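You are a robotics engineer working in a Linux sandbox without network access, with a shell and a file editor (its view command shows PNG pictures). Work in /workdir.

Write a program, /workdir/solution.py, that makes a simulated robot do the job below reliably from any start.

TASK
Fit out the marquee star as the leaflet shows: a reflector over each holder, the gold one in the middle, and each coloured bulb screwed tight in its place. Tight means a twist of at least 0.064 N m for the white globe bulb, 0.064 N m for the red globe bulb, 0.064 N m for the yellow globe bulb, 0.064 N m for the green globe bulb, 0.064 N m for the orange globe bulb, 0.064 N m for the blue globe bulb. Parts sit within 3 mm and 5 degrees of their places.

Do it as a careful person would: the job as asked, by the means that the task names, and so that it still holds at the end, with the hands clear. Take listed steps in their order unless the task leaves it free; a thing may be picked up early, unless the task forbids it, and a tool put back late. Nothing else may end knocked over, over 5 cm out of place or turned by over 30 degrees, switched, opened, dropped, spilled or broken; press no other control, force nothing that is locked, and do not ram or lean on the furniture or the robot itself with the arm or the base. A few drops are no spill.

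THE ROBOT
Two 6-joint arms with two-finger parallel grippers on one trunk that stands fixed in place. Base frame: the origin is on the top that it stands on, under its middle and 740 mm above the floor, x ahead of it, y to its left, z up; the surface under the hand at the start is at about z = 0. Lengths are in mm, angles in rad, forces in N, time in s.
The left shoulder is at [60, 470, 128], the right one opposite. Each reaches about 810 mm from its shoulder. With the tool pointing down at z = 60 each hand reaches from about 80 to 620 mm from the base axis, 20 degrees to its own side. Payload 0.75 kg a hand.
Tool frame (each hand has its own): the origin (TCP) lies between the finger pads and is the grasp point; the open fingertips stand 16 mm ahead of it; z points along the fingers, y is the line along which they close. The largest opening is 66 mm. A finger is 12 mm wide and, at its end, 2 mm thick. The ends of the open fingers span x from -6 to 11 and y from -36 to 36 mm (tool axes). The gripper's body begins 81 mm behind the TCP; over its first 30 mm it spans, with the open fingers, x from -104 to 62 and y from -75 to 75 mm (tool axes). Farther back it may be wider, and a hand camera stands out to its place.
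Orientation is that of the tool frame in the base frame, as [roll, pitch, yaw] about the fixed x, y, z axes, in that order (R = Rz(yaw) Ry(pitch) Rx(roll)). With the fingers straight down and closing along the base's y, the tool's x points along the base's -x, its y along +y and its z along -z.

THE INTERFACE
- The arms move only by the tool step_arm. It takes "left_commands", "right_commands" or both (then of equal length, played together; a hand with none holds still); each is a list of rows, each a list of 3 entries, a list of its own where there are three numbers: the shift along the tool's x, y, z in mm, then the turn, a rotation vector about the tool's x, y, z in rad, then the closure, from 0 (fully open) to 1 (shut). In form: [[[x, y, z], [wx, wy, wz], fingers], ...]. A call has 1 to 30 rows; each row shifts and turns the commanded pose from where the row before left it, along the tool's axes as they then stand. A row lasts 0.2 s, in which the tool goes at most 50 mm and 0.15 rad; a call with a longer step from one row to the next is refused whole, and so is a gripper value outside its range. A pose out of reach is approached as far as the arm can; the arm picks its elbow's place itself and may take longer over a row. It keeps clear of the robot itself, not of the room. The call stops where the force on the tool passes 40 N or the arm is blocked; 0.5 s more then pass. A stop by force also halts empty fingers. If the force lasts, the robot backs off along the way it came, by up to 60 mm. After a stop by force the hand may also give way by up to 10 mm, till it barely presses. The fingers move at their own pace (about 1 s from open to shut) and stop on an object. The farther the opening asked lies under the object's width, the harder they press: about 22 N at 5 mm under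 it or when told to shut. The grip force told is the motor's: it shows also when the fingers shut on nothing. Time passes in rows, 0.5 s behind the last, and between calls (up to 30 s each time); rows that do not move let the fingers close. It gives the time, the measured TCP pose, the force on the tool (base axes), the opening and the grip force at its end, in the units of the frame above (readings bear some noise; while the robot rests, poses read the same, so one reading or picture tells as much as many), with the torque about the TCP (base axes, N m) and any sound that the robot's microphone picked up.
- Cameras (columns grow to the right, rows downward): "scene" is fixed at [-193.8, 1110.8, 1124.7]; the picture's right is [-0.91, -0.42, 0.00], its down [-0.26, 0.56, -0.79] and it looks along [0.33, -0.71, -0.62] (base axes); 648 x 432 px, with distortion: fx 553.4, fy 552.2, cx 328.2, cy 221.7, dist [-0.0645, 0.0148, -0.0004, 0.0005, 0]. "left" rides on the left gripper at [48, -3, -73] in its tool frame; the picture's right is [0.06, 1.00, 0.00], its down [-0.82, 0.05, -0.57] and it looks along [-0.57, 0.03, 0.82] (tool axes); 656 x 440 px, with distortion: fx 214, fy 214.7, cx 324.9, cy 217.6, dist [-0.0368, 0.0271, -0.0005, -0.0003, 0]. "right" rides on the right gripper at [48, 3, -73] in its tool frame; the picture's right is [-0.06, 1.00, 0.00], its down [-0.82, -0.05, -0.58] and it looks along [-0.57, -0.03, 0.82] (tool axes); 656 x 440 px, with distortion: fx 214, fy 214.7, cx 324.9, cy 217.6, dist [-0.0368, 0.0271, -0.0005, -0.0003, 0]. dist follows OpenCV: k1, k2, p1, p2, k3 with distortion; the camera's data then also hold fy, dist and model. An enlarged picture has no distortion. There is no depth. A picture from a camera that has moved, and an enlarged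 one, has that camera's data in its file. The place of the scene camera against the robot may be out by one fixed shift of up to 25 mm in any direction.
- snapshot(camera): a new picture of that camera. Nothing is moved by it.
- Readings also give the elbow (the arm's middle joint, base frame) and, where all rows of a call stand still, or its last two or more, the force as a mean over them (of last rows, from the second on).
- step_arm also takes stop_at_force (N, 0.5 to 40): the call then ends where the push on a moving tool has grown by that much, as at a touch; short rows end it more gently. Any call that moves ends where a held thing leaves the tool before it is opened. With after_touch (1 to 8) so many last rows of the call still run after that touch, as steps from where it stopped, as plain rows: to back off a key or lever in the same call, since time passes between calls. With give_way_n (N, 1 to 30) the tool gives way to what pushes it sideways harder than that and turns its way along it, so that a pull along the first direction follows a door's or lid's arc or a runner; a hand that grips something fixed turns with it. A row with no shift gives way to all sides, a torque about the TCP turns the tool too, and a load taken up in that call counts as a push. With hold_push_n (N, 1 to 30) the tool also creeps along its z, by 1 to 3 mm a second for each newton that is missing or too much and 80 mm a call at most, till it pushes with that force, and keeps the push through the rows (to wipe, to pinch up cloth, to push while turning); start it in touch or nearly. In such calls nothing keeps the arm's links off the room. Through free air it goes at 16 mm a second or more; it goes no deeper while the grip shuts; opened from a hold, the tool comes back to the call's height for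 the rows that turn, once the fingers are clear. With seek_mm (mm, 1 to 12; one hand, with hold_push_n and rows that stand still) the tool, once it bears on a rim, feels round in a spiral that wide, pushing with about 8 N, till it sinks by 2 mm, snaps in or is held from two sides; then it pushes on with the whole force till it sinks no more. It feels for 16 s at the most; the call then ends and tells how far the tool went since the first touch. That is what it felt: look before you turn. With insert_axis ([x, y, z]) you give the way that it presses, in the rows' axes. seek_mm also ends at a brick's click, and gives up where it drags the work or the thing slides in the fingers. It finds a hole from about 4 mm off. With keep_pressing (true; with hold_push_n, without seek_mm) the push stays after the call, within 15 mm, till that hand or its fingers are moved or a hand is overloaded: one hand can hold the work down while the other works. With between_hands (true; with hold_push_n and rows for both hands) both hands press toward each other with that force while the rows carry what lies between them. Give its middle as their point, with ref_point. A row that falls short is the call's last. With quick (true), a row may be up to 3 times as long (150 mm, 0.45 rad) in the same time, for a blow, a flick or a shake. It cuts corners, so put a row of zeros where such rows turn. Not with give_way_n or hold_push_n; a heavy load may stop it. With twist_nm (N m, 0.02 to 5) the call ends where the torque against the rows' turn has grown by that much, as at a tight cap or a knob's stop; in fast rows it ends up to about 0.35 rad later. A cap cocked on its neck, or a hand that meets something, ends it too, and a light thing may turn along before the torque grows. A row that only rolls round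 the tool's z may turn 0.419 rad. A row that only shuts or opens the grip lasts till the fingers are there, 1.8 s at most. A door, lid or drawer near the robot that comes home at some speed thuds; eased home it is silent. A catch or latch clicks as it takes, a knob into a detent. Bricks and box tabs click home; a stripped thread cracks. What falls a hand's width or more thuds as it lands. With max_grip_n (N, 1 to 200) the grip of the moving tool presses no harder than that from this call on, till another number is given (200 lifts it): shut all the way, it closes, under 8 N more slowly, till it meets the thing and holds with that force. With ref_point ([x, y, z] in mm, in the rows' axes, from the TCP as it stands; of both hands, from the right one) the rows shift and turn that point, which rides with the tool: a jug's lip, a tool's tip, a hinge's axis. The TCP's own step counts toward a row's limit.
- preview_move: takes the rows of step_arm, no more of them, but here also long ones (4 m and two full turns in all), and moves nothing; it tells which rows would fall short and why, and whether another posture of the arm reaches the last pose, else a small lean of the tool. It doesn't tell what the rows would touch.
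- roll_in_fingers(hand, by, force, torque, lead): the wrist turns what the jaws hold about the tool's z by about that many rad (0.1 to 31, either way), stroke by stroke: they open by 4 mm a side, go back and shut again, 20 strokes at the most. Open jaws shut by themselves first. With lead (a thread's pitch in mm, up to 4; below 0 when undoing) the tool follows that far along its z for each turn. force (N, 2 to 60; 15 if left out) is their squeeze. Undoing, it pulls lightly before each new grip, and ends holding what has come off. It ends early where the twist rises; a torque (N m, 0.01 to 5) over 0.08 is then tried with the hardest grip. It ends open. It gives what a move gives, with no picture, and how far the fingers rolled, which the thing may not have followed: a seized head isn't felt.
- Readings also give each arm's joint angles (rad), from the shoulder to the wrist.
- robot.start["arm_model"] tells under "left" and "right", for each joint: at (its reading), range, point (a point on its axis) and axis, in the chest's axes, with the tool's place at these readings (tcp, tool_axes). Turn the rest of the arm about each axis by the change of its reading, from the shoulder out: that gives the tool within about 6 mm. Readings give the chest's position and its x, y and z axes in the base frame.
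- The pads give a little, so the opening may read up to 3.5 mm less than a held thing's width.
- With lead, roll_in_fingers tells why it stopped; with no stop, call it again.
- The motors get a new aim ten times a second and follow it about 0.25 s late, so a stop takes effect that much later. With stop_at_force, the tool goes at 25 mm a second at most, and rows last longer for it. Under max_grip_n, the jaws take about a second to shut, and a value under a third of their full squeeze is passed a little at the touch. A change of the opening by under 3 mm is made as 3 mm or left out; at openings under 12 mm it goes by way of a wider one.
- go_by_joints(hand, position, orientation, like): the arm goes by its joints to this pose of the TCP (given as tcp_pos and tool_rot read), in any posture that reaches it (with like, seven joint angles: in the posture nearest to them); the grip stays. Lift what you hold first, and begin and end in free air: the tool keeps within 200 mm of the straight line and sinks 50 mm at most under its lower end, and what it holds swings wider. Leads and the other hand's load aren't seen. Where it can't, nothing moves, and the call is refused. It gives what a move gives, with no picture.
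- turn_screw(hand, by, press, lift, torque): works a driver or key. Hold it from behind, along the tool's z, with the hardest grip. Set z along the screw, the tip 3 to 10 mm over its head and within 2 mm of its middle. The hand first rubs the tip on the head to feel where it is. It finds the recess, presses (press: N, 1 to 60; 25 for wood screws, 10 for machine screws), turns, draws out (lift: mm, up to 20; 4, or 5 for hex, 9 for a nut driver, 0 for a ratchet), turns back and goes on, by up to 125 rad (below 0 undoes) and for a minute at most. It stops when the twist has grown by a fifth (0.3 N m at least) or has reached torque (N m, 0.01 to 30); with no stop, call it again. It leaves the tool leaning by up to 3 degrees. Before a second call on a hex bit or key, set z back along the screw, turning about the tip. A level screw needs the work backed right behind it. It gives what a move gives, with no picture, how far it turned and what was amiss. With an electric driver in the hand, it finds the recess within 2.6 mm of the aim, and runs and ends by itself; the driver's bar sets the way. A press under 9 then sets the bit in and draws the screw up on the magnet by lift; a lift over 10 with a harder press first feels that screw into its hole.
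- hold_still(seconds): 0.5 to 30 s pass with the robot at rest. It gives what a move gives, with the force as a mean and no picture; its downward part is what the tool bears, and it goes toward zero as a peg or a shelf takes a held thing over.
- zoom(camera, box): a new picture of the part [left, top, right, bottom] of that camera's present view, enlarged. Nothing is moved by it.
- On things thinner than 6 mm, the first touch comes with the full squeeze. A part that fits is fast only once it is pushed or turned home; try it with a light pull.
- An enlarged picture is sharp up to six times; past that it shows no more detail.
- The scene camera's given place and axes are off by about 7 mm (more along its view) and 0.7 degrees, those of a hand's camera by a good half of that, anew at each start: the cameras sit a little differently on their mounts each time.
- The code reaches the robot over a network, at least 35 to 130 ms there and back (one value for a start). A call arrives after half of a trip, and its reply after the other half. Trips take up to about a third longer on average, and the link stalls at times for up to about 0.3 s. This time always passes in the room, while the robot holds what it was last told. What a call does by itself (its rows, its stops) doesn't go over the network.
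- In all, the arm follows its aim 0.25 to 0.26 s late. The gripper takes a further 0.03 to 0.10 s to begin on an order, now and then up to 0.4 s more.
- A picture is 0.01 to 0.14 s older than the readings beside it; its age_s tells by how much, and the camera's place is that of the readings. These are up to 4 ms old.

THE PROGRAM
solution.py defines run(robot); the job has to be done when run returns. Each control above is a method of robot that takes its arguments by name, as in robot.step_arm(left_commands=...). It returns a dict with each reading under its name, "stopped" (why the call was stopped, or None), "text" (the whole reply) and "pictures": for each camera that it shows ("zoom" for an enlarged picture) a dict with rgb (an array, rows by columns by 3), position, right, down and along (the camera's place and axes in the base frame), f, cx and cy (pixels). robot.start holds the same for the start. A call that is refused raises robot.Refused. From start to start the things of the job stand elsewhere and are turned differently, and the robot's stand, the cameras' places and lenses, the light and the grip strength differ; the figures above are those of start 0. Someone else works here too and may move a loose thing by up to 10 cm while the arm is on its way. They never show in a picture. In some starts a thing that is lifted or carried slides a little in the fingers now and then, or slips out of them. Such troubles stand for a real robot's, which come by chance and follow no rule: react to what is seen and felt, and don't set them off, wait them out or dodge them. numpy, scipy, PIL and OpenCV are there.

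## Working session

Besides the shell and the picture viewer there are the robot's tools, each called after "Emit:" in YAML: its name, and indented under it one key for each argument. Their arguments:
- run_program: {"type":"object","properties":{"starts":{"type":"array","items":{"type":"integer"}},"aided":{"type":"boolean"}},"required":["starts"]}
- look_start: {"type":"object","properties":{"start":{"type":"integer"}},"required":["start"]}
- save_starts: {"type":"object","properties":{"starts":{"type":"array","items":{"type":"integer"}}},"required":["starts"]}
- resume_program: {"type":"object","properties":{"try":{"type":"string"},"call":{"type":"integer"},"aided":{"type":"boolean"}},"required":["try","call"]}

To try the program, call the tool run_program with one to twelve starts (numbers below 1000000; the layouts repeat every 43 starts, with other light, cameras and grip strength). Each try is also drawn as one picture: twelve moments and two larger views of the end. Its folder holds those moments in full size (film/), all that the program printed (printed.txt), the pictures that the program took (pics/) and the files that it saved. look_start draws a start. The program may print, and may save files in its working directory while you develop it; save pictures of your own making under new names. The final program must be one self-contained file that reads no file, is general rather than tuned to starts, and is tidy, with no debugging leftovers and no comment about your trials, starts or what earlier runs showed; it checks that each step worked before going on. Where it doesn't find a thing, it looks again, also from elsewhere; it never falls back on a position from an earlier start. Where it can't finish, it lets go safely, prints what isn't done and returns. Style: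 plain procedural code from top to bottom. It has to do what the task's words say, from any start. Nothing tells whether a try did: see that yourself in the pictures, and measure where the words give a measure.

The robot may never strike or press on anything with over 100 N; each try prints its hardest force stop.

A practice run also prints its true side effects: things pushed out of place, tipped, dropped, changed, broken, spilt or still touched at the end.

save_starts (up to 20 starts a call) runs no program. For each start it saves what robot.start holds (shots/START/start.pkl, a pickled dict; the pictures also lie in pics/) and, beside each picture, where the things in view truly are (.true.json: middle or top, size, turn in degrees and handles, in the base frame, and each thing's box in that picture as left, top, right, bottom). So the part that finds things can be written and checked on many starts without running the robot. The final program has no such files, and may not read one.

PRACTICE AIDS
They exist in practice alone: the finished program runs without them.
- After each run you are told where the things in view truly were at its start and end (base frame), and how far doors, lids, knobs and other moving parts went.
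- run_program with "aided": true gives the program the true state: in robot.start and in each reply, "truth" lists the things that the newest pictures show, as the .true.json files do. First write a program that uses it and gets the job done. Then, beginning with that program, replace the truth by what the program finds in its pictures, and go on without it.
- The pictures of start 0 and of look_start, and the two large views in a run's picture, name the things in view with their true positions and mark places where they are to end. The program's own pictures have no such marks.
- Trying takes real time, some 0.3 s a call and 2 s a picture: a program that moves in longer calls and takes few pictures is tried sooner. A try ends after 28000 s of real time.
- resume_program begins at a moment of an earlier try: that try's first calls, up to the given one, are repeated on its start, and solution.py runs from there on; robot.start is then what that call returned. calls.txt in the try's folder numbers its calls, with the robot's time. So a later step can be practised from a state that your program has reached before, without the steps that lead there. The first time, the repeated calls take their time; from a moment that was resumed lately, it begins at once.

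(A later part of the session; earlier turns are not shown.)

```bash
cd /workdir && cat src/c_things.py src/d_paths.py src/e_search.py
```

```text
# ---------------------------------------------------------------- bulbs and reflectors

# A bulb's origin is the middle of its globe, and its cap points along -z.
GLOBE, COLLAR_RADIUS, COLLAR_END, CAP_RADIUS, CAP_END = 19.8, 9.0, 24.4, 5.7, 35.8
STANDING_Z = RACK_Z + COLLAR_END - 0.5
# A reflector's origin is the middle of its rim, and its bowl opens along +z.
RIM_OUTER, RIM_INNER, BOWL_DEPTH = 25.0, 22.5, 17.0
# Radius and depth of the rim's two edges, the foot of the inner wall, the hole and the foot of the outer wall.
BOWL_CIRCLES = [(RIM_OUTER, 0), (RIM_INNER, 0), (RIM_INNER, 7.25), (10.5, 13.0), (RIM_OUTER, 9.3)]

BALL = np.concatenate([CIRCLE * np.cos(a) + Z * np.sin(a) for a in np.linspace(-1.4, 1.4, 8)])


def body_of(thing):
    """Convex clouds of points that cover a thing with a little to spare, in its own frame."""
    if thing['kind'] == 'bulb':
        return BALL * (GLOBE + 2.5), np.vstack([CIRCLE * 11 - Z * 20, CIRCLE * 8 - Z * (CAP_END + 1)])
    return (np.vstack([CIRCLE * (RIM_OUTER + 2) + Z * 2, CIRCLE * (RIM_OUTER + 2) - Z * BOWL_DEPTH]),)


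def limbs(centres, eye, radius=GLOBE, count=48):
    """The outlines of balls as the eye sees them."""
    distance, toward = norm(eye - centres)[:, None, None], unit(eye - centres)[:, None]
    across = unit(np.cross([0.6, 0.8, 0], toward))
    ring = heading(np.linspace(0, 2 * np.pi, count))
    ring = ring[:, :1] * across + ring[:, 1:2] * np.cross(toward, across)
    return centres[:, None] + radius * (ring * np.sqrt(np.abs(1 - (radius / distance) ** 2)) + toward * radius / distance)


def behind_globe(points, eye):
    sight = points - eye
    return norm(eye + sight * np.clip(-(sight @ eye) / (sight ** 2).sum(-1), 0, 1)[..., None]) < GLOBE + 0.4


def stem_outline(eye):
    """The outline of a bulb's collar and cap for an eye in the bulb's frame; NaN behind the globe."""
    facing, curves = np.arctan2(eye[1], eye[0]), []
    for radius, top, bottom in ((COLLAR_RADIUS, 18.5, COLLAR_END), (CAP_RADIUS, COLLAR_END + 0.5, CAP_END - 2)):
        half = np.arccos(radius / max(np.hypot(eye[0], eye[1]), radius))
        left, right = radius * heading(facing + np.array([-half, half]))
        curves += list(lines(np.array([left - Z * top, right - Z * bottom]),
                             np.array([left - Z * bottom, right - Z * top]), 8))
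        arc = np.linspace(-half, half, 8) if eye[2] > -bottom else np.linspace(-half, half - 2 * np.pi, 8)
        curves.append(radius * heading(facing + arc) - Z * bottom)
    curves = np.array(curves)
    curves[behind_globe(curves, eye)] = np.nan
    return curves


def bowl_outline(eye):
    """The circles that a reflector shows to an eye in its frame; NaN where its own wall hides them."""
    ring = heading(np.arctan2(eye[1], eye[0]) + np.linspace(0, 2 * np.pi, 36))
    curves = np.array([ring * radius - Z * depth for radius, depth in BOWL_CIRCLES])
    at_rim = norm(curves + (eye - curves) * (-curves[..., 2:] / np.maximum(eye[2] - curves[..., 2:], 1)))
    curves[2:4][at_rim[2:4] > RIM_INNER - 0.7] = np.nan
    curves[4][at_rim[4] < RIM_OUTER + 0.7] = np.nan
    return curves


def outline(kind, pose, picture):
    """The edges that a thing at this pose shows in a picture, as entries for fit_edges."""
    camera = inverse(pose) @ picture['pose']
    eye = camera[:3, 3]
    curves = [limbs(np.zeros((1, 3)), eye), stem_outline(eye)] if kind == 'bulb' else [bowl_outline(eye)]
    return [(picture, any_edge, project(picture, points, camera)) for points in curves]


def fit_thing(kind, pose, pictures, shift, tilt, reaches):
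    """Refines a pose that is known to within shift (mm) and tilt (rad); also gives the counts of edge points.

    The pose is that in the last picture; in each of the others it may be a little shifted."""
    def moved(x):
        return frame(x[:3]) @ pose @ frame(rotvec=np.r_[x[3:5], 0])

    def model(x):
        shifts = np.r_[x[5:], 0, 0, 0].reshape(-1, 3)
        return [entry for picture, by in zip(pictures, shifts) for entry in outline(kind, frame(by) @ moved(x), picture)]

    spread = np.r_[np.broadcast_to(shift, 3), tilt, tilt, np.full(3 * len(pictures) - 3, 2.0)]
    x, _, counts = fit_edges(model, np.zeros(len(spread)), np.diag(spread ** 2), reaches)
    return moved(x), counts.reshape(len(pictures), -1, 2).sum(0)


def grain(image, seen, blur):
    """Which way the edges of an image run, as doubled angles, weak and strong edges counting nearly alike."""
    dx, dy = cv2.Sobel(image, -1, 1, 0) / 8, cv2.Sobel(image, -1, 0, 1) / 8
    doubled = np.dstack([(dx * dx - dy * dy).sum(2), 2 * (dx * dy).sum(2)])
    weight = seen / ((dx * dx + dy * dy).sum(2) + 25)
    return cv2.GaussianBlur(np.float32(doubled * weight[..., None]), (0, 0), blur)


def evidence(picture, pixels, blur):
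    """How well curves (..., curve, point, 2) run along the edges of a picture."""
    if ('grain', blur) not in picture:
        picture['grain', blur] = grain(picture['rgb'], clear_view(picture), blur * picture['zoom'])
    x, y = np.moveaxis(curve_normals(pixels), -1, 0)
    local = sample(picture['grain', blur], pixels)
    return np.nansum(local[..., 0] * (x * x - y * y) + local[..., 1] * 2 * x * y, (-1, -2))


def search_reflector(pictures, near, span=14):
    """The pose of a reflector that lies flat or leans near a point, and the share of its edges that were found."""
    spots = np.mgrid[-span:span + 1:2, -span:span + 1:2, :1].reshape(3, -1).T
    lies = [(height + BOWL_DEPTH, 0, 0) for height in (0, MAT_Z)]
    lies += [(height, tilt * DEG, way * DEG) for height, tilt in ((22.5, 25), (23, 32), (23, 41), (33, 27))
             for way in range(0, 360, 24)]
    rated = []
    for height, tilt, way in lies:
        pose = frame([near[0], near[1], height], heading(way) * tilt)
        score = 0
        for picture in pictures:
            curves = carry(pose, bowl_outline(carry(inverse(pose), picture['pose'][:3, 3]))[:, ::2])
            score = score + evidence(picture, project(picture, curves + spots[:, None, None]), 1.3)
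        rated.append((score.max(), frame(spots[score.argmax()]) @ pose))
    rated.sort(key=lambda entry: -entry[0])
    fits = [fit_thing('reflector', pose, pictures, 3, 0.15, (4, 2.5, 1.5, 1, 1)) for _, pose in rated[:5]]
    pose, counts = max(fits, key=lambda fit: fit[1][0, 0])
    return pose, counts[0, 0] / max(counts[0, 1], 60)


# Per bulb colour: the range of hue (degrees) and of saturation.
TINTS = {'white': (-180, 180, 0.0, 0.36), 'red': (-20, 11, 0.65, 1), 'orange': (13, 30, 0.79, 1),
         'yellow': (35, 65, 0.74, 1), 'green': (85, 175, 0.3, 1), 'blue': (-165, -110, 0.42, 1)}


def has_tint(rgb, colour):
    hsv = cv2.cvtColor(np.float32(rgb).reshape(-1, 1, 3), cv2.COLOR_RGB2HSV).reshape(rgb.shape)
    hue = (hsv[..., 0] + 180) % 360 - 180
    low, high, least, most = TINTS[colour]
    return ((hue > low) & (hue < high) & (hsv[..., 1] >= least) & (hsv[..., 1] <= most)
            & (hsv[..., 2] > (105 if colour == 'white' else 45)))


def tinted_share(picture, colour, centres, scales):
    """For each centre: the share of rings, scaled from a globe's outline, with that colour; and the share in view."""
    if colour not in picture:
        picture[colour] = np.float32(has_tint(picture['rgb'], colour))
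    rings = [limbs(centres, picture['pose'][:3, 3], GLOBE * scale, int(16 * scale) + 1)[:, 1:] for scale in scales]
    pixels = project(picture, np.concatenate(rings, 1))
    seen = in_view(picture, pixels)
    return (sample(picture[colour], pixels) * seen).sum(1) / np.maximum(seen.sum(1), 1), seen.mean(1)


def globe_likeness(picture, colour, centres):
    """For each centre: the share of a globe's disc with that colour, less the share of a ring round it."""
    inside, seen = tinted_share(picture, colour, centres, (0.35, 0.8))
    return np.where(seen > 0.5, inside - tinted_share(picture, colour, centres, (1.25,))[0], np.nan)


def spots_round(centre, span, step):
    return np.mgrid[-span:span + 0.1:step, -span:span + 0.1:step, :1].reshape(3, -1).T + centre


def fit_globe(picture, colour, near, depth=16, span=6):
    """The centre of a globe near a point, and the share of its outline that was found."""
    eye = picture['pose'][:3, 3]
    along_sight = frame(near) @ swing(Z, eye - near)
    centres = carry(along_sight, np.vstack([spots_round(Z * z, span, 1) for z in np.arange(-depth, depth + 1, 4)]))
    contrast = tinted_share(picture, colour, centres, (0.75,))[0] - tinted_share(picture, colour, centres, (1.12,))[0]
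    inner, outer = (project(picture, limbs(centres, eye, GLOBE + side)) for side in (-0.5, 0.7))
    steps = norm(sample(picture['rgb'], inner) - sample(picture['rgb'], outer)) * in_view(picture, outer)
    score = np.sqrt(steps).mean(1) + 3 * contrast
    x, _, counts = fit_edges(lambda x: [(picture, any_edge, project(picture, limbs(carry(along_sight, x[None]), eye)))],
                             carry(inverse(along_sight), centres[score.argmax()]), np.diag([2, 2, 8]) ** 2, (3, 2, 1.2, 1))
    return carry(along_sight, x), counts[0, 0] / max(counts[0, 1], 24)


def search_globe(pictures, colour, near, span=32):
    """The centre of a globe of that colour near a point, from a picture and its enlargement; None if there is none."""
    centres = spots_round(np.array([near[0], near[1], np.clip(near[2], 27, 42)]), span, 2)
    likeness = np.nan_to_num(globe_likeness(pictures[0], colour, centres))
    rough = centres[likeness > likeness.max() - 0.04].mean(0)
    centre, share = fit_globe(pictures[-1], colour, rough)
    return centre if likeness.max() > 0.45 and share > 0.5 else None


def search_axis(pictures, centres, colour, axes):
    """The pose of a bulb, with an axis near one of these, whose globe each picture shows at its centre."""
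    stem = np.array([[side * radius, 0, -depth] for radius, depth in ((5.5, 21), (3, 27), (3, 31)) for side in (-1, 0, 1)])
    rated = []
    for axis in axes:
        score = 0
        for picture, centre in zip(pictures, centres):
            pose = frame(centre) @ swing(Z, axis)
            eye = carry(inverse(pose), picture['pose'][:3, 3])
            score += evidence(picture, project(picture, carry(pose, stem_outline(eye))), 1.0)
            points = carry(turn(Z, np.arctan2(eye[1], eye[0]) + np.pi / 2), stem)
            pixels = project(picture, carry(pose, points))
            seen = in_view(picture, pixels) & ~behind_globe(points, eye)
            rgb = sample(picture['rgb'], pixels)
            score += 2 * (seen[:3] * (has_tint(rgb[:3], colour) - 0.7)).sum()
            score -= 1.5 * (seen[3:] * has_tint(rgb[3:], colour)).sum() * (colour != 'white')
        rated.append((score, axis))
    rated.sort(key=lambda entry: -entry[0])
    fits = [fit_thing('bulb', frame(centres[-1]) @ swing(Z, axis), pictures, 1, 0.12, (3, 2, 1.2, 1)) for _, axis in rated[:4]]
    return max(fits, key=lambda fit: fit[1][1, 0] - 0.2 * fit[1][1, 1])


def axes_between(least, most, spacing=8 * DEG):
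    """Directions whose tilt from upright lies between two angles."""
    return [heading(way) * np.sin(tilt) + Z * np.cos(tilt) for tilt in np.arange(least, most + 0.01, spacing)
            for way in np.linspace(0, 2 * np.pi, int(2 * np.pi * np.sin(tilt) / spacing) + 1, endpoint=False)]


# ---------------------------------------------------------------- keeping clear

def box_points(low, high, spacing=16):
    axes = [np.linspace(a, b, int((b - a) / spacing) + 2) for a, b in zip(low, high)]
    points = np.stack(np.meshgrid(*axes), -1).reshape(-1, 3)
    return points[((points == low) | (points == high)).sum(1) >= 2]


# The gripper in the tool frame: its rail, its camera and the box opposite; and one finger, with y from its pad.
GRIPPER_BODY = np.vstack([box_points([-25, -75, -111], [25, 75, -72]), box_points([25, -12, -110], [62, 12, -68]),
                          box_points([-104, -25, -135], [-25, 25, -81])])
FINGER_BODY = np.array([[-2, 0, 16], [9, 0, 17], [-2, 3, 16], [9, 3, 16], [-8, 2, 2], [12, 2, 2], [-5, 9, 2], [11, 9, 2],
                        [-12, 3, -11], [17, 3, -11], [-8, 15, -11], [14, 15, -11], [-21, 5, -35], [25, 5, -35],
                        [-12, 26, -35], [15, 26, -35], [-22, 36, -58], [22, 36, -58]], float)


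def arm_balls(hand, q):
    """Centres and radii of balls that cover the forearm and the wrist."""
    _, elbow, wrist, tool = links(hand, q)
    centres = [np.linspace(elbow[:3, 3], wrist[:3, 3], 6), np.linspace(wrist[:3, 3], carry(tool, -Z * 125), 3)]
    return np.vstack(centres), 40.0


def gripper_points(width):
    finger = FINGER_BODY + Y * width / 2
    return np.vstack([GRIPPER_BODY, finger, finger * [1, -1, 1]])


def box_distance(points, middle, half):
    outside = np.abs(points - middle) - half
    return norm(np.maximum(outside, 0)) + np.minimum(outside.max(-1), 0)


def upright_distance(sideways, above):
    return np.hypot(np.maximum(sideways, 0), np.maximum(above, 0)) + np.minimum(np.maximum(sideways, above), 0)


def star_distance(points):
    """Sideways distance from the star's body, for points in its frame."""
    angle = np.abs((np.arctan2(points[..., 1], points[..., 0]) + 36 * DEG) % (72 * DEG) - 36 * DEG)
    folded = heading(angle) * norm(points[..., :2])[..., None] - STAR_CORNERS[0]
    side = STAR_CORNERS[1] - STAR_CORNERS[0]
    beside = folded - side * np.clip(folded @ side / (side @ side), 0, 1)[..., None]
    return norm(beside) * np.sign(beside @ np.cross(side, Z)) - 5


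def thing_distance(thing, points):
    local = carry(inverse(thing['pose']), points)
    radius, height = norm(local[..., :2]), local[..., 2]
    if thing['kind'] == 'bulb':
        return np.minimum(norm(local) - GLOBE, upright_distance(radius - 8, np.abs(height + 25) - 10.5))
    return upright_distance(radius - RIM_OUTER, np.abs(height + BOWL_DEPTH / 2) - BOWL_DEPTH / 2)


def scene_distance(points, ignore=()):
    """How far points are from the table and all on it; the leaflet and the room beside the board count as solid."""
    on_board, on_star = carry(inverse(placed(BOARD)), points), carry(inverse(placed(STAR)), points)
    height = points[..., 2]
    distances = [height, box_distance(on_board, 0, MAT_HALF + [6, 6, MAT_Z]),
                 upright_distance(star_distance(on_star), height - RIM_Z),
                 upright_distance(norm((on_star[..., None, :] - HOLDERS)[..., :2]).min(-1) - HOLDER_RADIUS,
                                  height - HOLDER_Z),
                 upright_distance(np.abs(on_board[..., 1]) - 250, 0.94 * (172 - on_board[..., 0]) + 0.34 * height),
                 upright_distance(430 - on_board[..., 1], height - 95),
                 norm(points[..., :2]) - 70]
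    distances += [box_distance(on_board, rack, RACK_HALF + Z * RACK_Z) for rack in RACKS]
    distances += [thing_distance(thing, points) for thing in things if not any(thing is other for other in ignore)]
    return np.min(distances, 0)


def clearance(hand, q, width, ignore=(), load=None):
    """The least gap that the arm, and the load that it holds, leave at this posture."""
    tool = true_pose(hand, q)
    points = gripper_points(width)
    if load is not None:
        points = np.vstack([points] + [carry(load['grip'], cloud[::3]) for cloud in body_of(load)])
    points = carry(tool, points)
    centres, radius = arm_balls(hand, q)
    other = HANDS[hand == 'left']
    others = np.vstack([arm_balls(other, arms[other]['q'])[0], carry(true_pose(other), gripper_points(OPEN)[::4])])
    gaps = scene_distance(np.vstack([points, centres]), (*ignore, load))
    gaps[len(points):] -= radius
    between = norm(np.vstack([points[::3], centres])[:, None] - others).min() - 2 * radius
    return min(gaps.min(), between)


def travel(robot, hand, pose, margin=15):
    """Goes to a pose through free air, over what is in the way."""
    arm = arms[hand]
    start, goal = arm['q'], readings_for(hand, pose)

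    def gap(q):
        return clearance(hand, q, arm['width'], load=arm['held'])

    needed = min(margin, gap(start) - 1, gap(goal) - 1)
    ways = []
    for rise in (0, 0.08, 0.16, 0.26, 0.38):
        lift = np.array([0, -rise, 0, 0, 0, 0])
        way = [start + lift, goal + lift, goal] if rise else [goal]
        least = min(gap(q) for a, b in zip([start] + way, way) for q in pieces(hand, a, b, 25))
        ways.append((least, way))
        if least >= needed:
            break
    return drive(robot, hand, max(ways, key=lambda entry: entry[0])[1])


def choose_pose(hand, candidates, margin=10, ignore=()):
    """Of (cost, pose) pairs, the cheapest that the arm reaches with room to spare; None if there is none."""
    rated = []
    for cost, pose in candidates:
        q = readings_for(hand, pose)
        room = joint_room(q)
        if room > 0:
            rated.append((cost + 3 * max(0.3 - room, 0) + 0.1 * np.abs(q - arms[hand]['q']).sum(), q, pose))
    for _, q, pose in sorted(rated, key=lambda entry: entry[0]):
        if clearance(hand, q, arms[hand]['width'], ignore, arms[hand]['held']) > margin:
            return pose
    return None


def outward(hand, point):
    return np.arctan2(*(point - SHOULDER[hand])[1::-1])


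def viewpoint(hand, point, distance, roll=0.0, lean=0.0):
    """A pose from which the camera sees a point between and ahead of the fingers."""
    return choose_pose(hand, [
        (abs(more_lean) * 2 + abs(more_roll) + extra / 40,
         tool_pose(point, outward(hand, point), lean + more_lean) @ frame(-Z * (distance + extra), Z * (roll + more_roll)))
        for more_lean in np.array([0, 10, -10, 20, 30, 45]) * DEG for more_roll in (0, 0.6, -0.6)
        for extra in (0, 30, 60)])


def look(robot, hand, point=None, radius=45):
    """Takes a picture, and an enlarged one of a point; corrects the estimate by them."""
    pictures = [snap(robot, hand)]
    held = arms[hand]['held']
    if held is not None:
        held['pose'] = true_pose(hand) @ held['grip']
    locate(pictures)
    if point is not None:
        pictures.append(enlarge(robot, pictures[0], point, radius))
    return pictures


# ---------------------------------------------------------------- looking round

SIDE = {'left': 1, 'right': -1}
# High places from which a hand looks across the table: x, y toward its own side, and its turn toward the other side.
LOOKOUTS = [(280, 230, 20), (340, 130, 55), (340, 50, 90), (260, 30, 60), (420, 60, 110), (300, -20, 75),
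            (380, 200, 0), (220, 120, 40)]


def lookout(hand, x, y, turned):
    position = np.array([x, y * SIDE[hand], 225])
    yaw = outward(hand, position)
    return tool_pose(position, yaw, 8 * DEG) @ turn(Z, yaw + SIDE[hand] * turned * DEG)


def park(robot, hand):
    """Takes a hand up and to its own side."""
    travel(robot, hand, lookout(hand, 230, 330, 30))


def get_bearings(robot):
    """Finds where each camera sits, and from the star how far each arm's readings are out."""
    for hand in HANDS:
        drive(robot, hand, [readings_for(hand, lookout(hand, 230, 330, 30))])
    for hand in HANDS:
        pictures, mounted = [], False
        for place in LOOKOUTS:
            drive(robot, hand, [readings_for(hand, lookout(hand, *place))])
            pictures.append(snap(robot, hand))
            mounted = mounted or (len(pictures) >= 3 and calibrate_mount(hand, pictures))
            if mounted and catch_star(pictures[-1], [0, 0, 0]) and (hand == 'right' or find_hanger(pictures[-1])):
                break
        else:
            raise RuntimeError('the star was not found')
        if hand == 'left':
            expect_board()
        for picture in pictures[::-1] + pictures:
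            locate([picture])
        park(robot, hand)


def table_grid(cell, height):
    """Points of the table round the board."""
    x, y = np.mgrid[-300:300:cell, -660:520:cell]
    return carry(placed(BOARD), np.dstack([x, y, np.full(x.shape, height)]))


def steepness(picture, points):
    """A weight for how squarely from above a picture sees each point."""
    sight = picture['pose'][:3, 3] - points
    return (sight[..., 2] / norm(sight)) ** 4


def ring_places(pictures):
    """Places where edges run round in rings of a reflector's size, the clearest first."""
    cell = 1.5
    ground = table_grid(cell, 22.0)
    rows, columns = np.mgrid[-18:19, -18:19] * cell
    radius, doubled = np.hypot(rows, columns), 2 * np.arctan2(rows, columns)
    ring = ((radius > 7) & (radius < 27)) / np.maximum(radius, 1)
    ring = np.float32(ring / ring.sum())
    total, weight = 0, 0.1
    for picture in pictures:
        pixels = project(picture, ground)
        seen = in_view(without_things(picture, things), pixels)
        edges = grain(sample(picture['rgb'], pixels), seen, 0.8)
        total += steepness(picture, ground) * (cv2.filter2D(edges[..., 0], -1, ring * np.cos(doubled))
                                               + cv2.filter2D(edges[..., 1], -1, ring * np.sin(doubled)))
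        weight += steepness(picture, ground) * cv2.filter2D(np.float32(seen), -1, ring)
    score = total / weight
    peaks = (score == ndimage.maximum_filter(score, 21)) & (score > 0.15)
    return ground[peaks][np.argsort(-score[peaks])], -np.sort(-score[peaks])


def spot_globe(pictures, colour):
    """The place that looks most like a globe of that colour in all pictures, and how much."""
    centres = np.vstack([table_grid(4.0, height).reshape(-1, 3) for height in (20.0, 31.0, 43.0, 54.0)])
    total, weight = np.zeros(len(centres)), np.full(len(centres), 0.05)
    pixels = [project(picture, centres) for picture in pictures]
    tinted = np.any([has_tint(sample(picture['rgb'], at), colour) & in_view(picture, at)
                     for picture, at in zip(pictures, pixels)], 0)
    centres = centres[tinted & (scene_distance(centres, things) > 12)]
    if not len(centres):
        return None, 0
    likeness = np.array([globe_likeness(picture, colour, centres) for picture in pictures])
    weights = np.array([steepness(picture, centres) for picture in pictures]) * np.isfinite(likeness)
    score = np.nansum(likeness * weights, 0) / (weights.sum(0) + 0.05)
    return centres[score.argmax()], score.max()
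```

```bash
cd /workdir && for f in dev/harness.py dev/common.py dev/lib.py dev/e3.py dev/e4.py dev/e5.py dev/e6.py t21.py v1.py tr2.py; do echo "#### $f"; cat $f; done; ls runs; nproc; free -g
```

```text
#### dev/harness.py


import pickle as _pickle, time as _time, traceback as _tb
np.set_printoptions(precision=2, suppress=True, linewidth=220)
_OUT = open('out.txt', 'w')
_LOG = []
_KEEP = []
def say(*a):
    print('[%d %.0f]' % (len(_LOG), arms['left']['reply']['time'] if arms.get('left', {}).get('reply') else 0), *a, file=_OUT, flush=True)
def keep(*a): _KEEP.append((len(_LOG),) + a)
def checkpoint(name, extra=None):
    slim = {h: {k: ({a: b for a, b in v.items() if a != 'pictures'} if k == 'reply' else v) for k, v in arms[h].items()} for h in arms}
    _pickle.dump((belief, slim, things, extra), open('cp_%s.pkl' % name, 'wb')); say('CHECKPOINT', name, 'after call', len(_LOG))
def resume(robot, path):
    b, a, t, extra = _pickle.load(open('/workdir/runs/' + path + '.pkl', 'rb'))
    belief.update(b); arms.update(a); things[:] = t
    return extra
class _Rec:
    def __init__(s, r): s._r = r; s.start = r.start; s.Refused = r.Refused
    def __getattr__(s, name):
        def call(**kw):
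            r = getattr(s._r, name)(**kw)
            slim = dict(r)
            if r.get('pictures'): slim['pictures'] = {k: {a: b for a, b in p.items() if a != 'rgb'} for k, p in r['pictures'].items()}
            _LOG.append((name, kw, slim, {h: np.array(arms[h].get('aim', np.zeros(6))) for h in arms}))
            if r.get('stopped'): say('STOPPED', name, r['stopped'])
            return r
        return call
_run = run
def run(robot):
    try: _run(_Rec(robot))
    except Exception: say(_tb.format_exc()); print('CRASH', _tb.format_exc()[-300:])
    _pickle.dump((robot.start, _LOG, _KEEP), open('log.pkl', 'wb'))
#### dev/common.py

def kp(tag,P,*a): keep(tag,[{k:v for k,v in p.items() if k not in('rgb','clear')} for p in P],{h:arms[h]['mount'] for h in HANDS},belief['mean'].copy(),*a)
_as_picture=as_picture
def as_picture(*a,**k):
    p=_as_picture(*a,**k);p['call']=len(_LOG)-1;return p
def dev_truth(robot):
    T=robot.start['truth'];s=[t for t in T if t['name']=='marquee star'][0]
    M=placed(STAR)@frame(-(np.array(s['centre'])-[23.6,0,0])*[1,1,0])
    return [(t['name'].split()[0],'bulb' if 'bulb' in t['name'] else 'reflector',carry(M,t['centre']),t['tilt']) for t in T if 'bulb' in t['name'] or 'reflector' in t['name']]
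def rep(hand,tag,goal=None,pt=(0,0,0)):
    r=arms[hand]['reply'];say(tag,'tcp',carry(true_pose(hand),pt),'miss',miss(hand,goal,pt) if goal is not None else '','F',np.array(r[hand+'_ft_force']),'T',np.array(r[hand+'_torque']),'w',r[hand+'_grip_width'],r[hand+'_grasp_force'],r.get('sound',''))
def watch(robot,hand,pt,tag,radius=35):
    P=look(robot,hand,pt,radius);kp(tag,P);say('watch',tag,P[1]['call'])
def tru(r,name):
    return [(t['centre'],t['yaw'],t['tilt']) for t in r.get('truth',[]) if t['name'].startswith(name)]
#### dev/lib.py
import sys,pickle,glob,os
for f in sorted(glob.glob('/workdir/src/*.py')): exec(compile(open(f).read(),f,'exec'))
np.set_printoptions(precision=2,suppress=True,linewidth=220)
def load(run):
    run=glob.glob('/workdir/runs/'+run+'*')[0]
    st,L,K=pickle.load(open(run+'/log.pkl','rb'));return run,st,L,K
def data_of(run,L,i):
    k,p=list(L[i][2]['pictures'].items())[0]
    F=sorted((f for f in glob.glob(run+'/pics/*.png') if '/000_' not in f),key=lambda f:int(os.path.basename(f).split('_')[0]))
    f=F[-sum(len(l[2].get('pictures') or ()) for l in L[i:])];assert k in f,(f,k)
    return dict(p,rgb=cv2.imread(f)[...,::-1].copy())
def grid(ims,cols,out='/workdir/pics/m.png',scale=1):
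    h=max(i.shape[0] for i in ims);w=max(i.shape[1] for i in ims);rows=-(-len(ims)//cols)
    W=np.zeros((h*rows,w*cols,3),np.uint8)
    for k,i in enumerate(ims): W[h*(k//cols):h*(k//cols)+i.shape[0],w*(k%cols):w*(k%cols)+i.shape[1]]=i
    cv2.imwrite(out,cv2.resize(W,None,fx=scale,fy=scale,interpolation=cv2.INTER_AREA)[...,::-1])
def dots(im,px,col=(0,255,0),r=1):
    for u in px.reshape(-1,2):
        if np.isfinite(u).all() and abs(u).max()<3000: cv2.circle(im,(int(u[0]*16),int(u[1]*16)),int(16*r),col,-1,cv2.LINE_AA,4)
    return im
def img(p): return np.ascontiguousarray(np.clip(p['rgb'],0,255).astype(np.uint8))
class Fake:
    def __init__(s,st): s.start=st
    def go_by_joints(s,**k): return s.start
def restore(run,L,k):
    """k = keep record from kp -> pictures"""
    for h in HANDS: arms[h]['mount']=k[3][h]
    belief['mean']=k[4].copy();P=[]
    for m in k[2]:
        p=as_picture(data_of(run,L,m['call']),m['hand'],m['zoom']);p.update(m);P.append(p)
    return P
def show(p,kind=None,pose=None,crop=None):
    im=img(p)
    if pose is not None:
        for _,_,px in outline(kind,pose,p): dots(im,px)
    return im
#### dev/e3.py

def gaze(hand, eye, target):
    """tool pose whose camera sits at eye and looks at target, upright"""
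    z=unit(target-eye);x=unit(np.cross(z,Z));c=frame(eye);c[:3,:3]=np.stack([x,np.cross(z,x),z],1)
    return c@inverse(arms[hand]['mount'])
def rep(hand,tag,goal=None,pt=(0,0,0)):
    r=arms[hand]['reply'];say(tag,'tcp',carry(true_pose(hand),pt),'miss',miss(hand,goal,pt) if goal is not None else '','F',np.array(r[hand+'_ft_force']),'T',np.array(r[hand+'_torque']),'w',r[hand+'_grip_width'],r[hand+'_grasp_force'])
def watch(robot,hand,pt,tag,radius=35):
    P=look(robot,hand,pt,radius);kp(tag,P);say('watch',tag,P[1]['call'])
def run(robot):
    PP=dev_survey(robot);T=dev_truth(robot)
    for col,k,c,tilt in T: things.append({'kind':k,'colour':col,'pose':frame(c+Z*8.3)})
    H=carry(placed(STAR),HOLDERS)
    h='left';t=[t for t in things if t['colour']=='gold'][0];c=t['pose'][:3,3]
    travel(robot,'right',gaze('right',H[0]+[-60,-170,95],H[0]))
    travel(robot,h,viewpoint(h,c,60));P=look(robot,h,c);t['pose'],sh=search_reflector(P[1:],c);say('refl',t['pose'][:3,2:].T,sh)
    c=t['pose'][:3,3];PAD=np.array([3.5,0,12.])
    g=tool_pose(c-Z*4,outward(h,c),12*DEG)@frame(-PAD)
    travel(robot,h,frame(Z*25)@g);look(robot,h);settle(robot,h,frame(Z*20)@g,1.5);slide(robot,h,g);rep(h,'down',g);settle(robot,h,g);rep(h,'settled',g)
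    set_grip(robot,h,0,max_grip_n=10);rep(h,'grip',g)
    t['grip']=inverse(true_pose(h))@t['pose'];arms[h]['held']=t;say('grip',t['grip'][:3,2:].T)
    slide(robot,h,frame(Z*60)@g);rep(h,'lift')
    def measure():
        P=look(robot,h,carry(true_pose(h),t['grip'][:3,3]),30);kp('held',P)
        pose,n=fit_thing('reflector',t['pose'],P[1:],2,.08,(5,3,1.5,1,1));t['grip']=inverse(true_pose(h))@pose;say('grip',t['grip'][:3,2:].T*[[57.3],[1]],n.ravel())
    measure()
    def goal(z):
        lean=tool_pose(H[0],outward(h,H[0]),12*DEG)@t['grip']
        r=swing(lean[:3,2],Z)@lean;r[:3,3]=H[0]+Z*(z+BOWL_DEPTH)
        return r@inverse(t['grip'])
    travel(robot,h,goal(25));measure();slide(robot,h,goal(5));measure()
    checkpoint('hover')
    for i in range(5):
        pt=carry(t['grip'],-Z*BOWL_DEPTH);rep(h,'hover',goal(3),pt)
        if norm(miss(h,goal(3),pt)[:2])<.5 and i: break
        slide(robot,h,goal(3))
    watch(robot,'right',H[0],'hover');measure()
    for z in (-2,-7,-12):
        slide(robot,h,goal(z),learn=False);rep(h,'down%d'%z,goal(z),pt)
    watch(robot,'right',H[0],'down');measure()
    set_grip(robot,h,60);arms[h]['held']=None;rep(h,'open');watch(robot,'right',H[0],'open')
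    slide(robot,h,frame(Z*50)@true_pose(h));P=look(robot,h,H[0]);t['pose'],n=fit_thing('reflector',frame(H[0]+Z*2),P[1:],3,.1,(5,3,1.5,1,1));say('seated',t['pose'][:3,2:].T-[Z*0,H[0]],n.ravel())
    travel(robot,h,gaze(h,H[0]+[-60,170,95],H[0]))
    h='right';t=[t for t in things if t['colour']=='white'][0];c=t['pose'][:3,3]
    travel(robot,h,viewpoint(h,c,60));P=look(robot,h,c);c=search_globe(P,'white',c);say('globe',c,carry(placed(BOARD),RACK_HOLES)[4])
    hole=carry(placed(BOARD),RACK_HOLES)[4];c=hole+Z*COLLAR_END;t['pose']=frame(c)
    g=tool_pose(c,outward(h,c),0)@frame(-Z*3)
    travel(robot,h,frame(Z*40)@g);look(robot,h);settle(robot,h,frame(Z*35)@g,1.5);slide(robot,h,g);rep(h,'down',g);look(robot,h);settle(robot,h,g,.7);rep(h,'settled',g)
    set_grip(robot,h,0,max_grip_n=8);rep(h,'grip',g)
    def globe():
        P=look(robot,h,carry(true_pose(h),Z*3),30);kp('heldb',P)
        c,sh=fit_globe(P[1],'white',carry(true_pose(h),Z*3),4,4);say('globe in hand',carry(inverse(true_pose(h)),c),sh,'world',c);return c
    c=globe();t['pose']=frame(c)@swing(Z,c-(hole-Z*6));t['grip']=inverse(true_pose(h))@t['pose'];arms[h]['held']=t;say('axis',t['pose'][:3,2]*57.3)
    slide(robot,h,frame(Z*50)@true_pose(h));rep(h,'lift');globe()
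    def goal(z):
        lean=tool_pose(H[0],outward(h,H[0]),0)@t['grip']
        r=swing(lean[:3,2],Z)@lean;r[:3,3]=H[0]+Z*(z+CAP_END)
        return r@inverse(t['grip'])
    pt=carry(t['grip'],-Z*CAP_END)
    travel(robot,h,goal(25));globe();slide(robot,h,goal(4));globe();settle(robot,h,goal(4),.6,pt);rep(h,'hover',goal(4),pt);watch(robot,'left',H[0]+Z*15,'hover')
    checkpoint('bulb')
    for z in (-1,-5,-9,-13):
        slide(robot,h,goal(z),learn=False);rep(h,'down%d'%z,goal(z),pt);watch(robot,'left',H[0]+Z*15,'down')
    globe()
    for i in range(4):
        r=note(robot.roll_in_fingers(hand=h,by=6.28,force=8,torque=0.075,lead=2.54));say(r['text'][:900] if i==0 else r['text'][:300]);rep(h,'rolled',goal(0),pt);watch(robot,'left',H[0]+Z*15,'rolled');globe()
#### dev/e4.py

def run(robot):
    resume(robot,'013_start17/cp_bulb');note(robot.start);h='right'
    def row(a,c,n=1,**o):
        r=note(robot.step_arm(right_commands=[[[0,0,0],[0,0,a/n],c]]*n+[[[0,0,0],[0,0,0],c]]*3,**o))
        say('%.3f'%a,'q6 %.3f'%r['right_joint angles'][6],'T',r['right_torque'][2],'w',r['right_grip_width'],r['right_grasp_force'],tru(r,'white'),tru(r,'marquee star')[:1],[(k,v) for k,v in r.items() if not k.startswith(('left','right','chest','text','truth','time','pict','stop'))]);return r
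    row(-2.5,0.1,7)
    for F in (2,4,8,16,200):
        say('F',F);set_grip(robot,h,0,max_grip_n=F)
        for a in (0,.01,.01,.01,.02,.02,.03,.05,.05,.1,.1,.1,.2): row(a,1)
        row(-0.02,1);set_grip(robot,h,55);row(0,arms[h]['closure']);row(-.5,arms[h]['closure'],2)
    set_grip(robot,h,0)
    for a in range(8): row(.3,1,3)
#### dev/e5.py

def run(robot):
    resume(robot,'013_start17/cp_bulb');note(robot.start);h='right';t=arms[h]['held'];H=carry(placed(STAR),HOLDERS)
    def st(tag): say(tag,tru(arms[h]['reply'],'white'),tru(arms[h]['reply'],'marquee star')[:1],'w',arms[h]['width'],arms[h]['reply']['right_ft_force'],[(k,v) for k,v in arms[h]['reply'].items() if not k.startswith(('left','right','chest','text','truth','time','pict','stop'))])
    def globe():
        P=look(robot,h,carry(true_pose(h),Z*3),30)
        c,sh=fit_globe(P[1],'white',carry(true_pose(h),Z*3),4,4);return c
    for tilt,off,deep in ((0,0,4),(0,1.5,5),(4,0,5),(8,0,5),(0,2.5,5),(13,0,5),(0,3.5,5)):
        say('--- tilt',tilt,'off',off)
        pt=carry(t['grip'],-Z*CAP_END);H=carry(placed(STAR),HOLDERS)
        def goal(z):
            lean=tool_pose(H[0],outward(h,H[0]),0)@t['grip']
            r=turn(X,tilt*DEG)@swing(lean[:3,2],Z)@lean;r[:3,3]=H[0]+Z*z+X*off+r[:3,2]*CAP_END
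            return r@inverse(t['grip'])
        slide(robot,h,goal(3));look(robot,h);settle(robot,h,goal(3),.7,pt);rep(h,'hover',goal(3),pt);st('hover')
        slide(robot,h,goal(-deep),learn=False);rep(h,'down',goal(-deep),pt);st('down');watch(robot,'left',H[0]+Z*15,'down')
        set_grip(robot,h,52);st('open');note(robot.hold_still(seconds=2));st('wait');watch(robot,'left',H[0]+Z*15,'open')
        c=globe();say('globe',c-H[0])
        if norm((c-H[0])[:2])>12: break
        g=tool_pose(c,outward(h,H[0]),0)@frame(-Z*2);settle(robot,h,g,.8);set_grip(robot,h,0,max_grip_n=8);st('grip')
        c=globe();t['pose']=frame(c)@swing(Z,c-(H[0]-Z*2));t['grip']=inverse(true_pose(h))@t['pose']
        slide(robot,h,frame(Z*12)@true_pose(h),learn=False);st('lift')
#### dev/e6.py

def run(robot):
    wake_arms(robot);get_bearings(robot);say('world',belief['mean'][50:],arms['left']['mount'][:3,3],arms['right']['mount'][:3,3])
    for h,S in (('left',[(-175,360),(0,360),(175,360)]),('right',[(-150,-300),(0,-300),(150,-300),(150,-510),(0,-510),(-150,-510)])):
        P=[]
        for x,y in S:
            p=carry(placed(BOARD),[x,y,20]);g=viewpoint(h,p,170,outward(h,p)+SIDE[h]*np.pi/2)
            travel(robot,h,g);P+=[snap(robot,h)];say(x,y,g[:3,2:].T.ravel(),locate(P[-1:]).ravel())
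        kp('survey',P,dev_truth(robot));park(robot,h)
#### t21.py
exec(open('dev/lib.py').read())
import time
ims=[]
for rn in sorted(glob.glob('runs/016*')):
    run,st,L,K=load(rn[5:]);wake_arms(Fake(st))
    P=restore(run,L,K[0]);T=[t for t in K[0][5] if t[1]=='reflector'];t0=time.time()
    pl,sc=ring_places(P);o=[]
    for p,s in zip(pl[:8],sc):
        best=sorted(P,key=lambda q:-steepness(q,p)*in_view(q,project(q,p+CIRCLE*25)).mean())[:1]
        pose,sh=search_reflector(best,p,10);t=min(T,key=lambda t:norm(t[2]-p))
        o.append('%.2f/%.2f/%d/%d:%d'%(s,sh,norm(t[2]-carry(pose,-Z*8.5)),t[3],angle_between(pose[:3,2],Z)/DEG))
    print(rn[14:],*o,'%.1fs'%(time.time()-t0))
    P=restore(run,L,K[1]);o=[];t0=time.time()
    for col in TINTS:
        c,s=spot_globe(P,col);t=[t for t in K[1][5] if t[0]==col];o.append('%s %.2f/%d'%(col[0],s,norm(c-t[0][2]) if t else -1))
    print('    ',*o,'%.1fs'%(time.time()-t0))
#### v1.py
exec(open('dev/lib.py').read())
run,st,L,K=load(sys.argv[1]);cols=int(sys.argv[2]);sc=float(sys.argv[3]);ims=[]
for i in map(int,sys.argv[4:]):
    im=data_of(run,L,i)['rgb'];cv2.putText(im,str(i),(5,25),0,.9,(0,255,0),2);ims.append(im)
grid(ims,cols,scale=sc)
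#### tr2.py
from tr import *
import sys
for s in map(int,sys.argv[1:]):
    T=things(s)
    print('---',s, [ (t['name'][8:],t['centre'],t.get('yaw')) for t in T if t['name'].startswith('marquee')], [(t['name'],t['centre']) for t in T if not any(k in t['name'] for k in ['marquee','bulb','reflector','board'])])
    print('   R',' '.join('%s(%d,%d,%d|t%d)'%(t['name'][0],*t['centre'],t['tilt']) for t in T if 'reflector' in t['name']))
    print('   B',' '.join('%s(%d,%d,%d|t%d)'%(t['name'][0],*t['centre'],t['tilt']) for t in T if 'bulb' in t['name']))
002_start1
004_start2
005_start0
006_start2
006_start8
007_start8
008_start1
008_start3
008_start4
008_start5
009_start0
009_start5
009_start6
010_start0
010_start5
010_start6
011_start5
012_start0
012_start14
012_start23
012_start5
012_start6
013_start17
014_start17
015_start17
016_start0
016_start11
016_start14
016_start20
016_start26
016_start29
016_start5
016_start6
016_start7
016_start9
2
               total        used        free      shared  buff/cache   available
Mem:               3           0           3           0           0           3
Swap:              0           0           0
```

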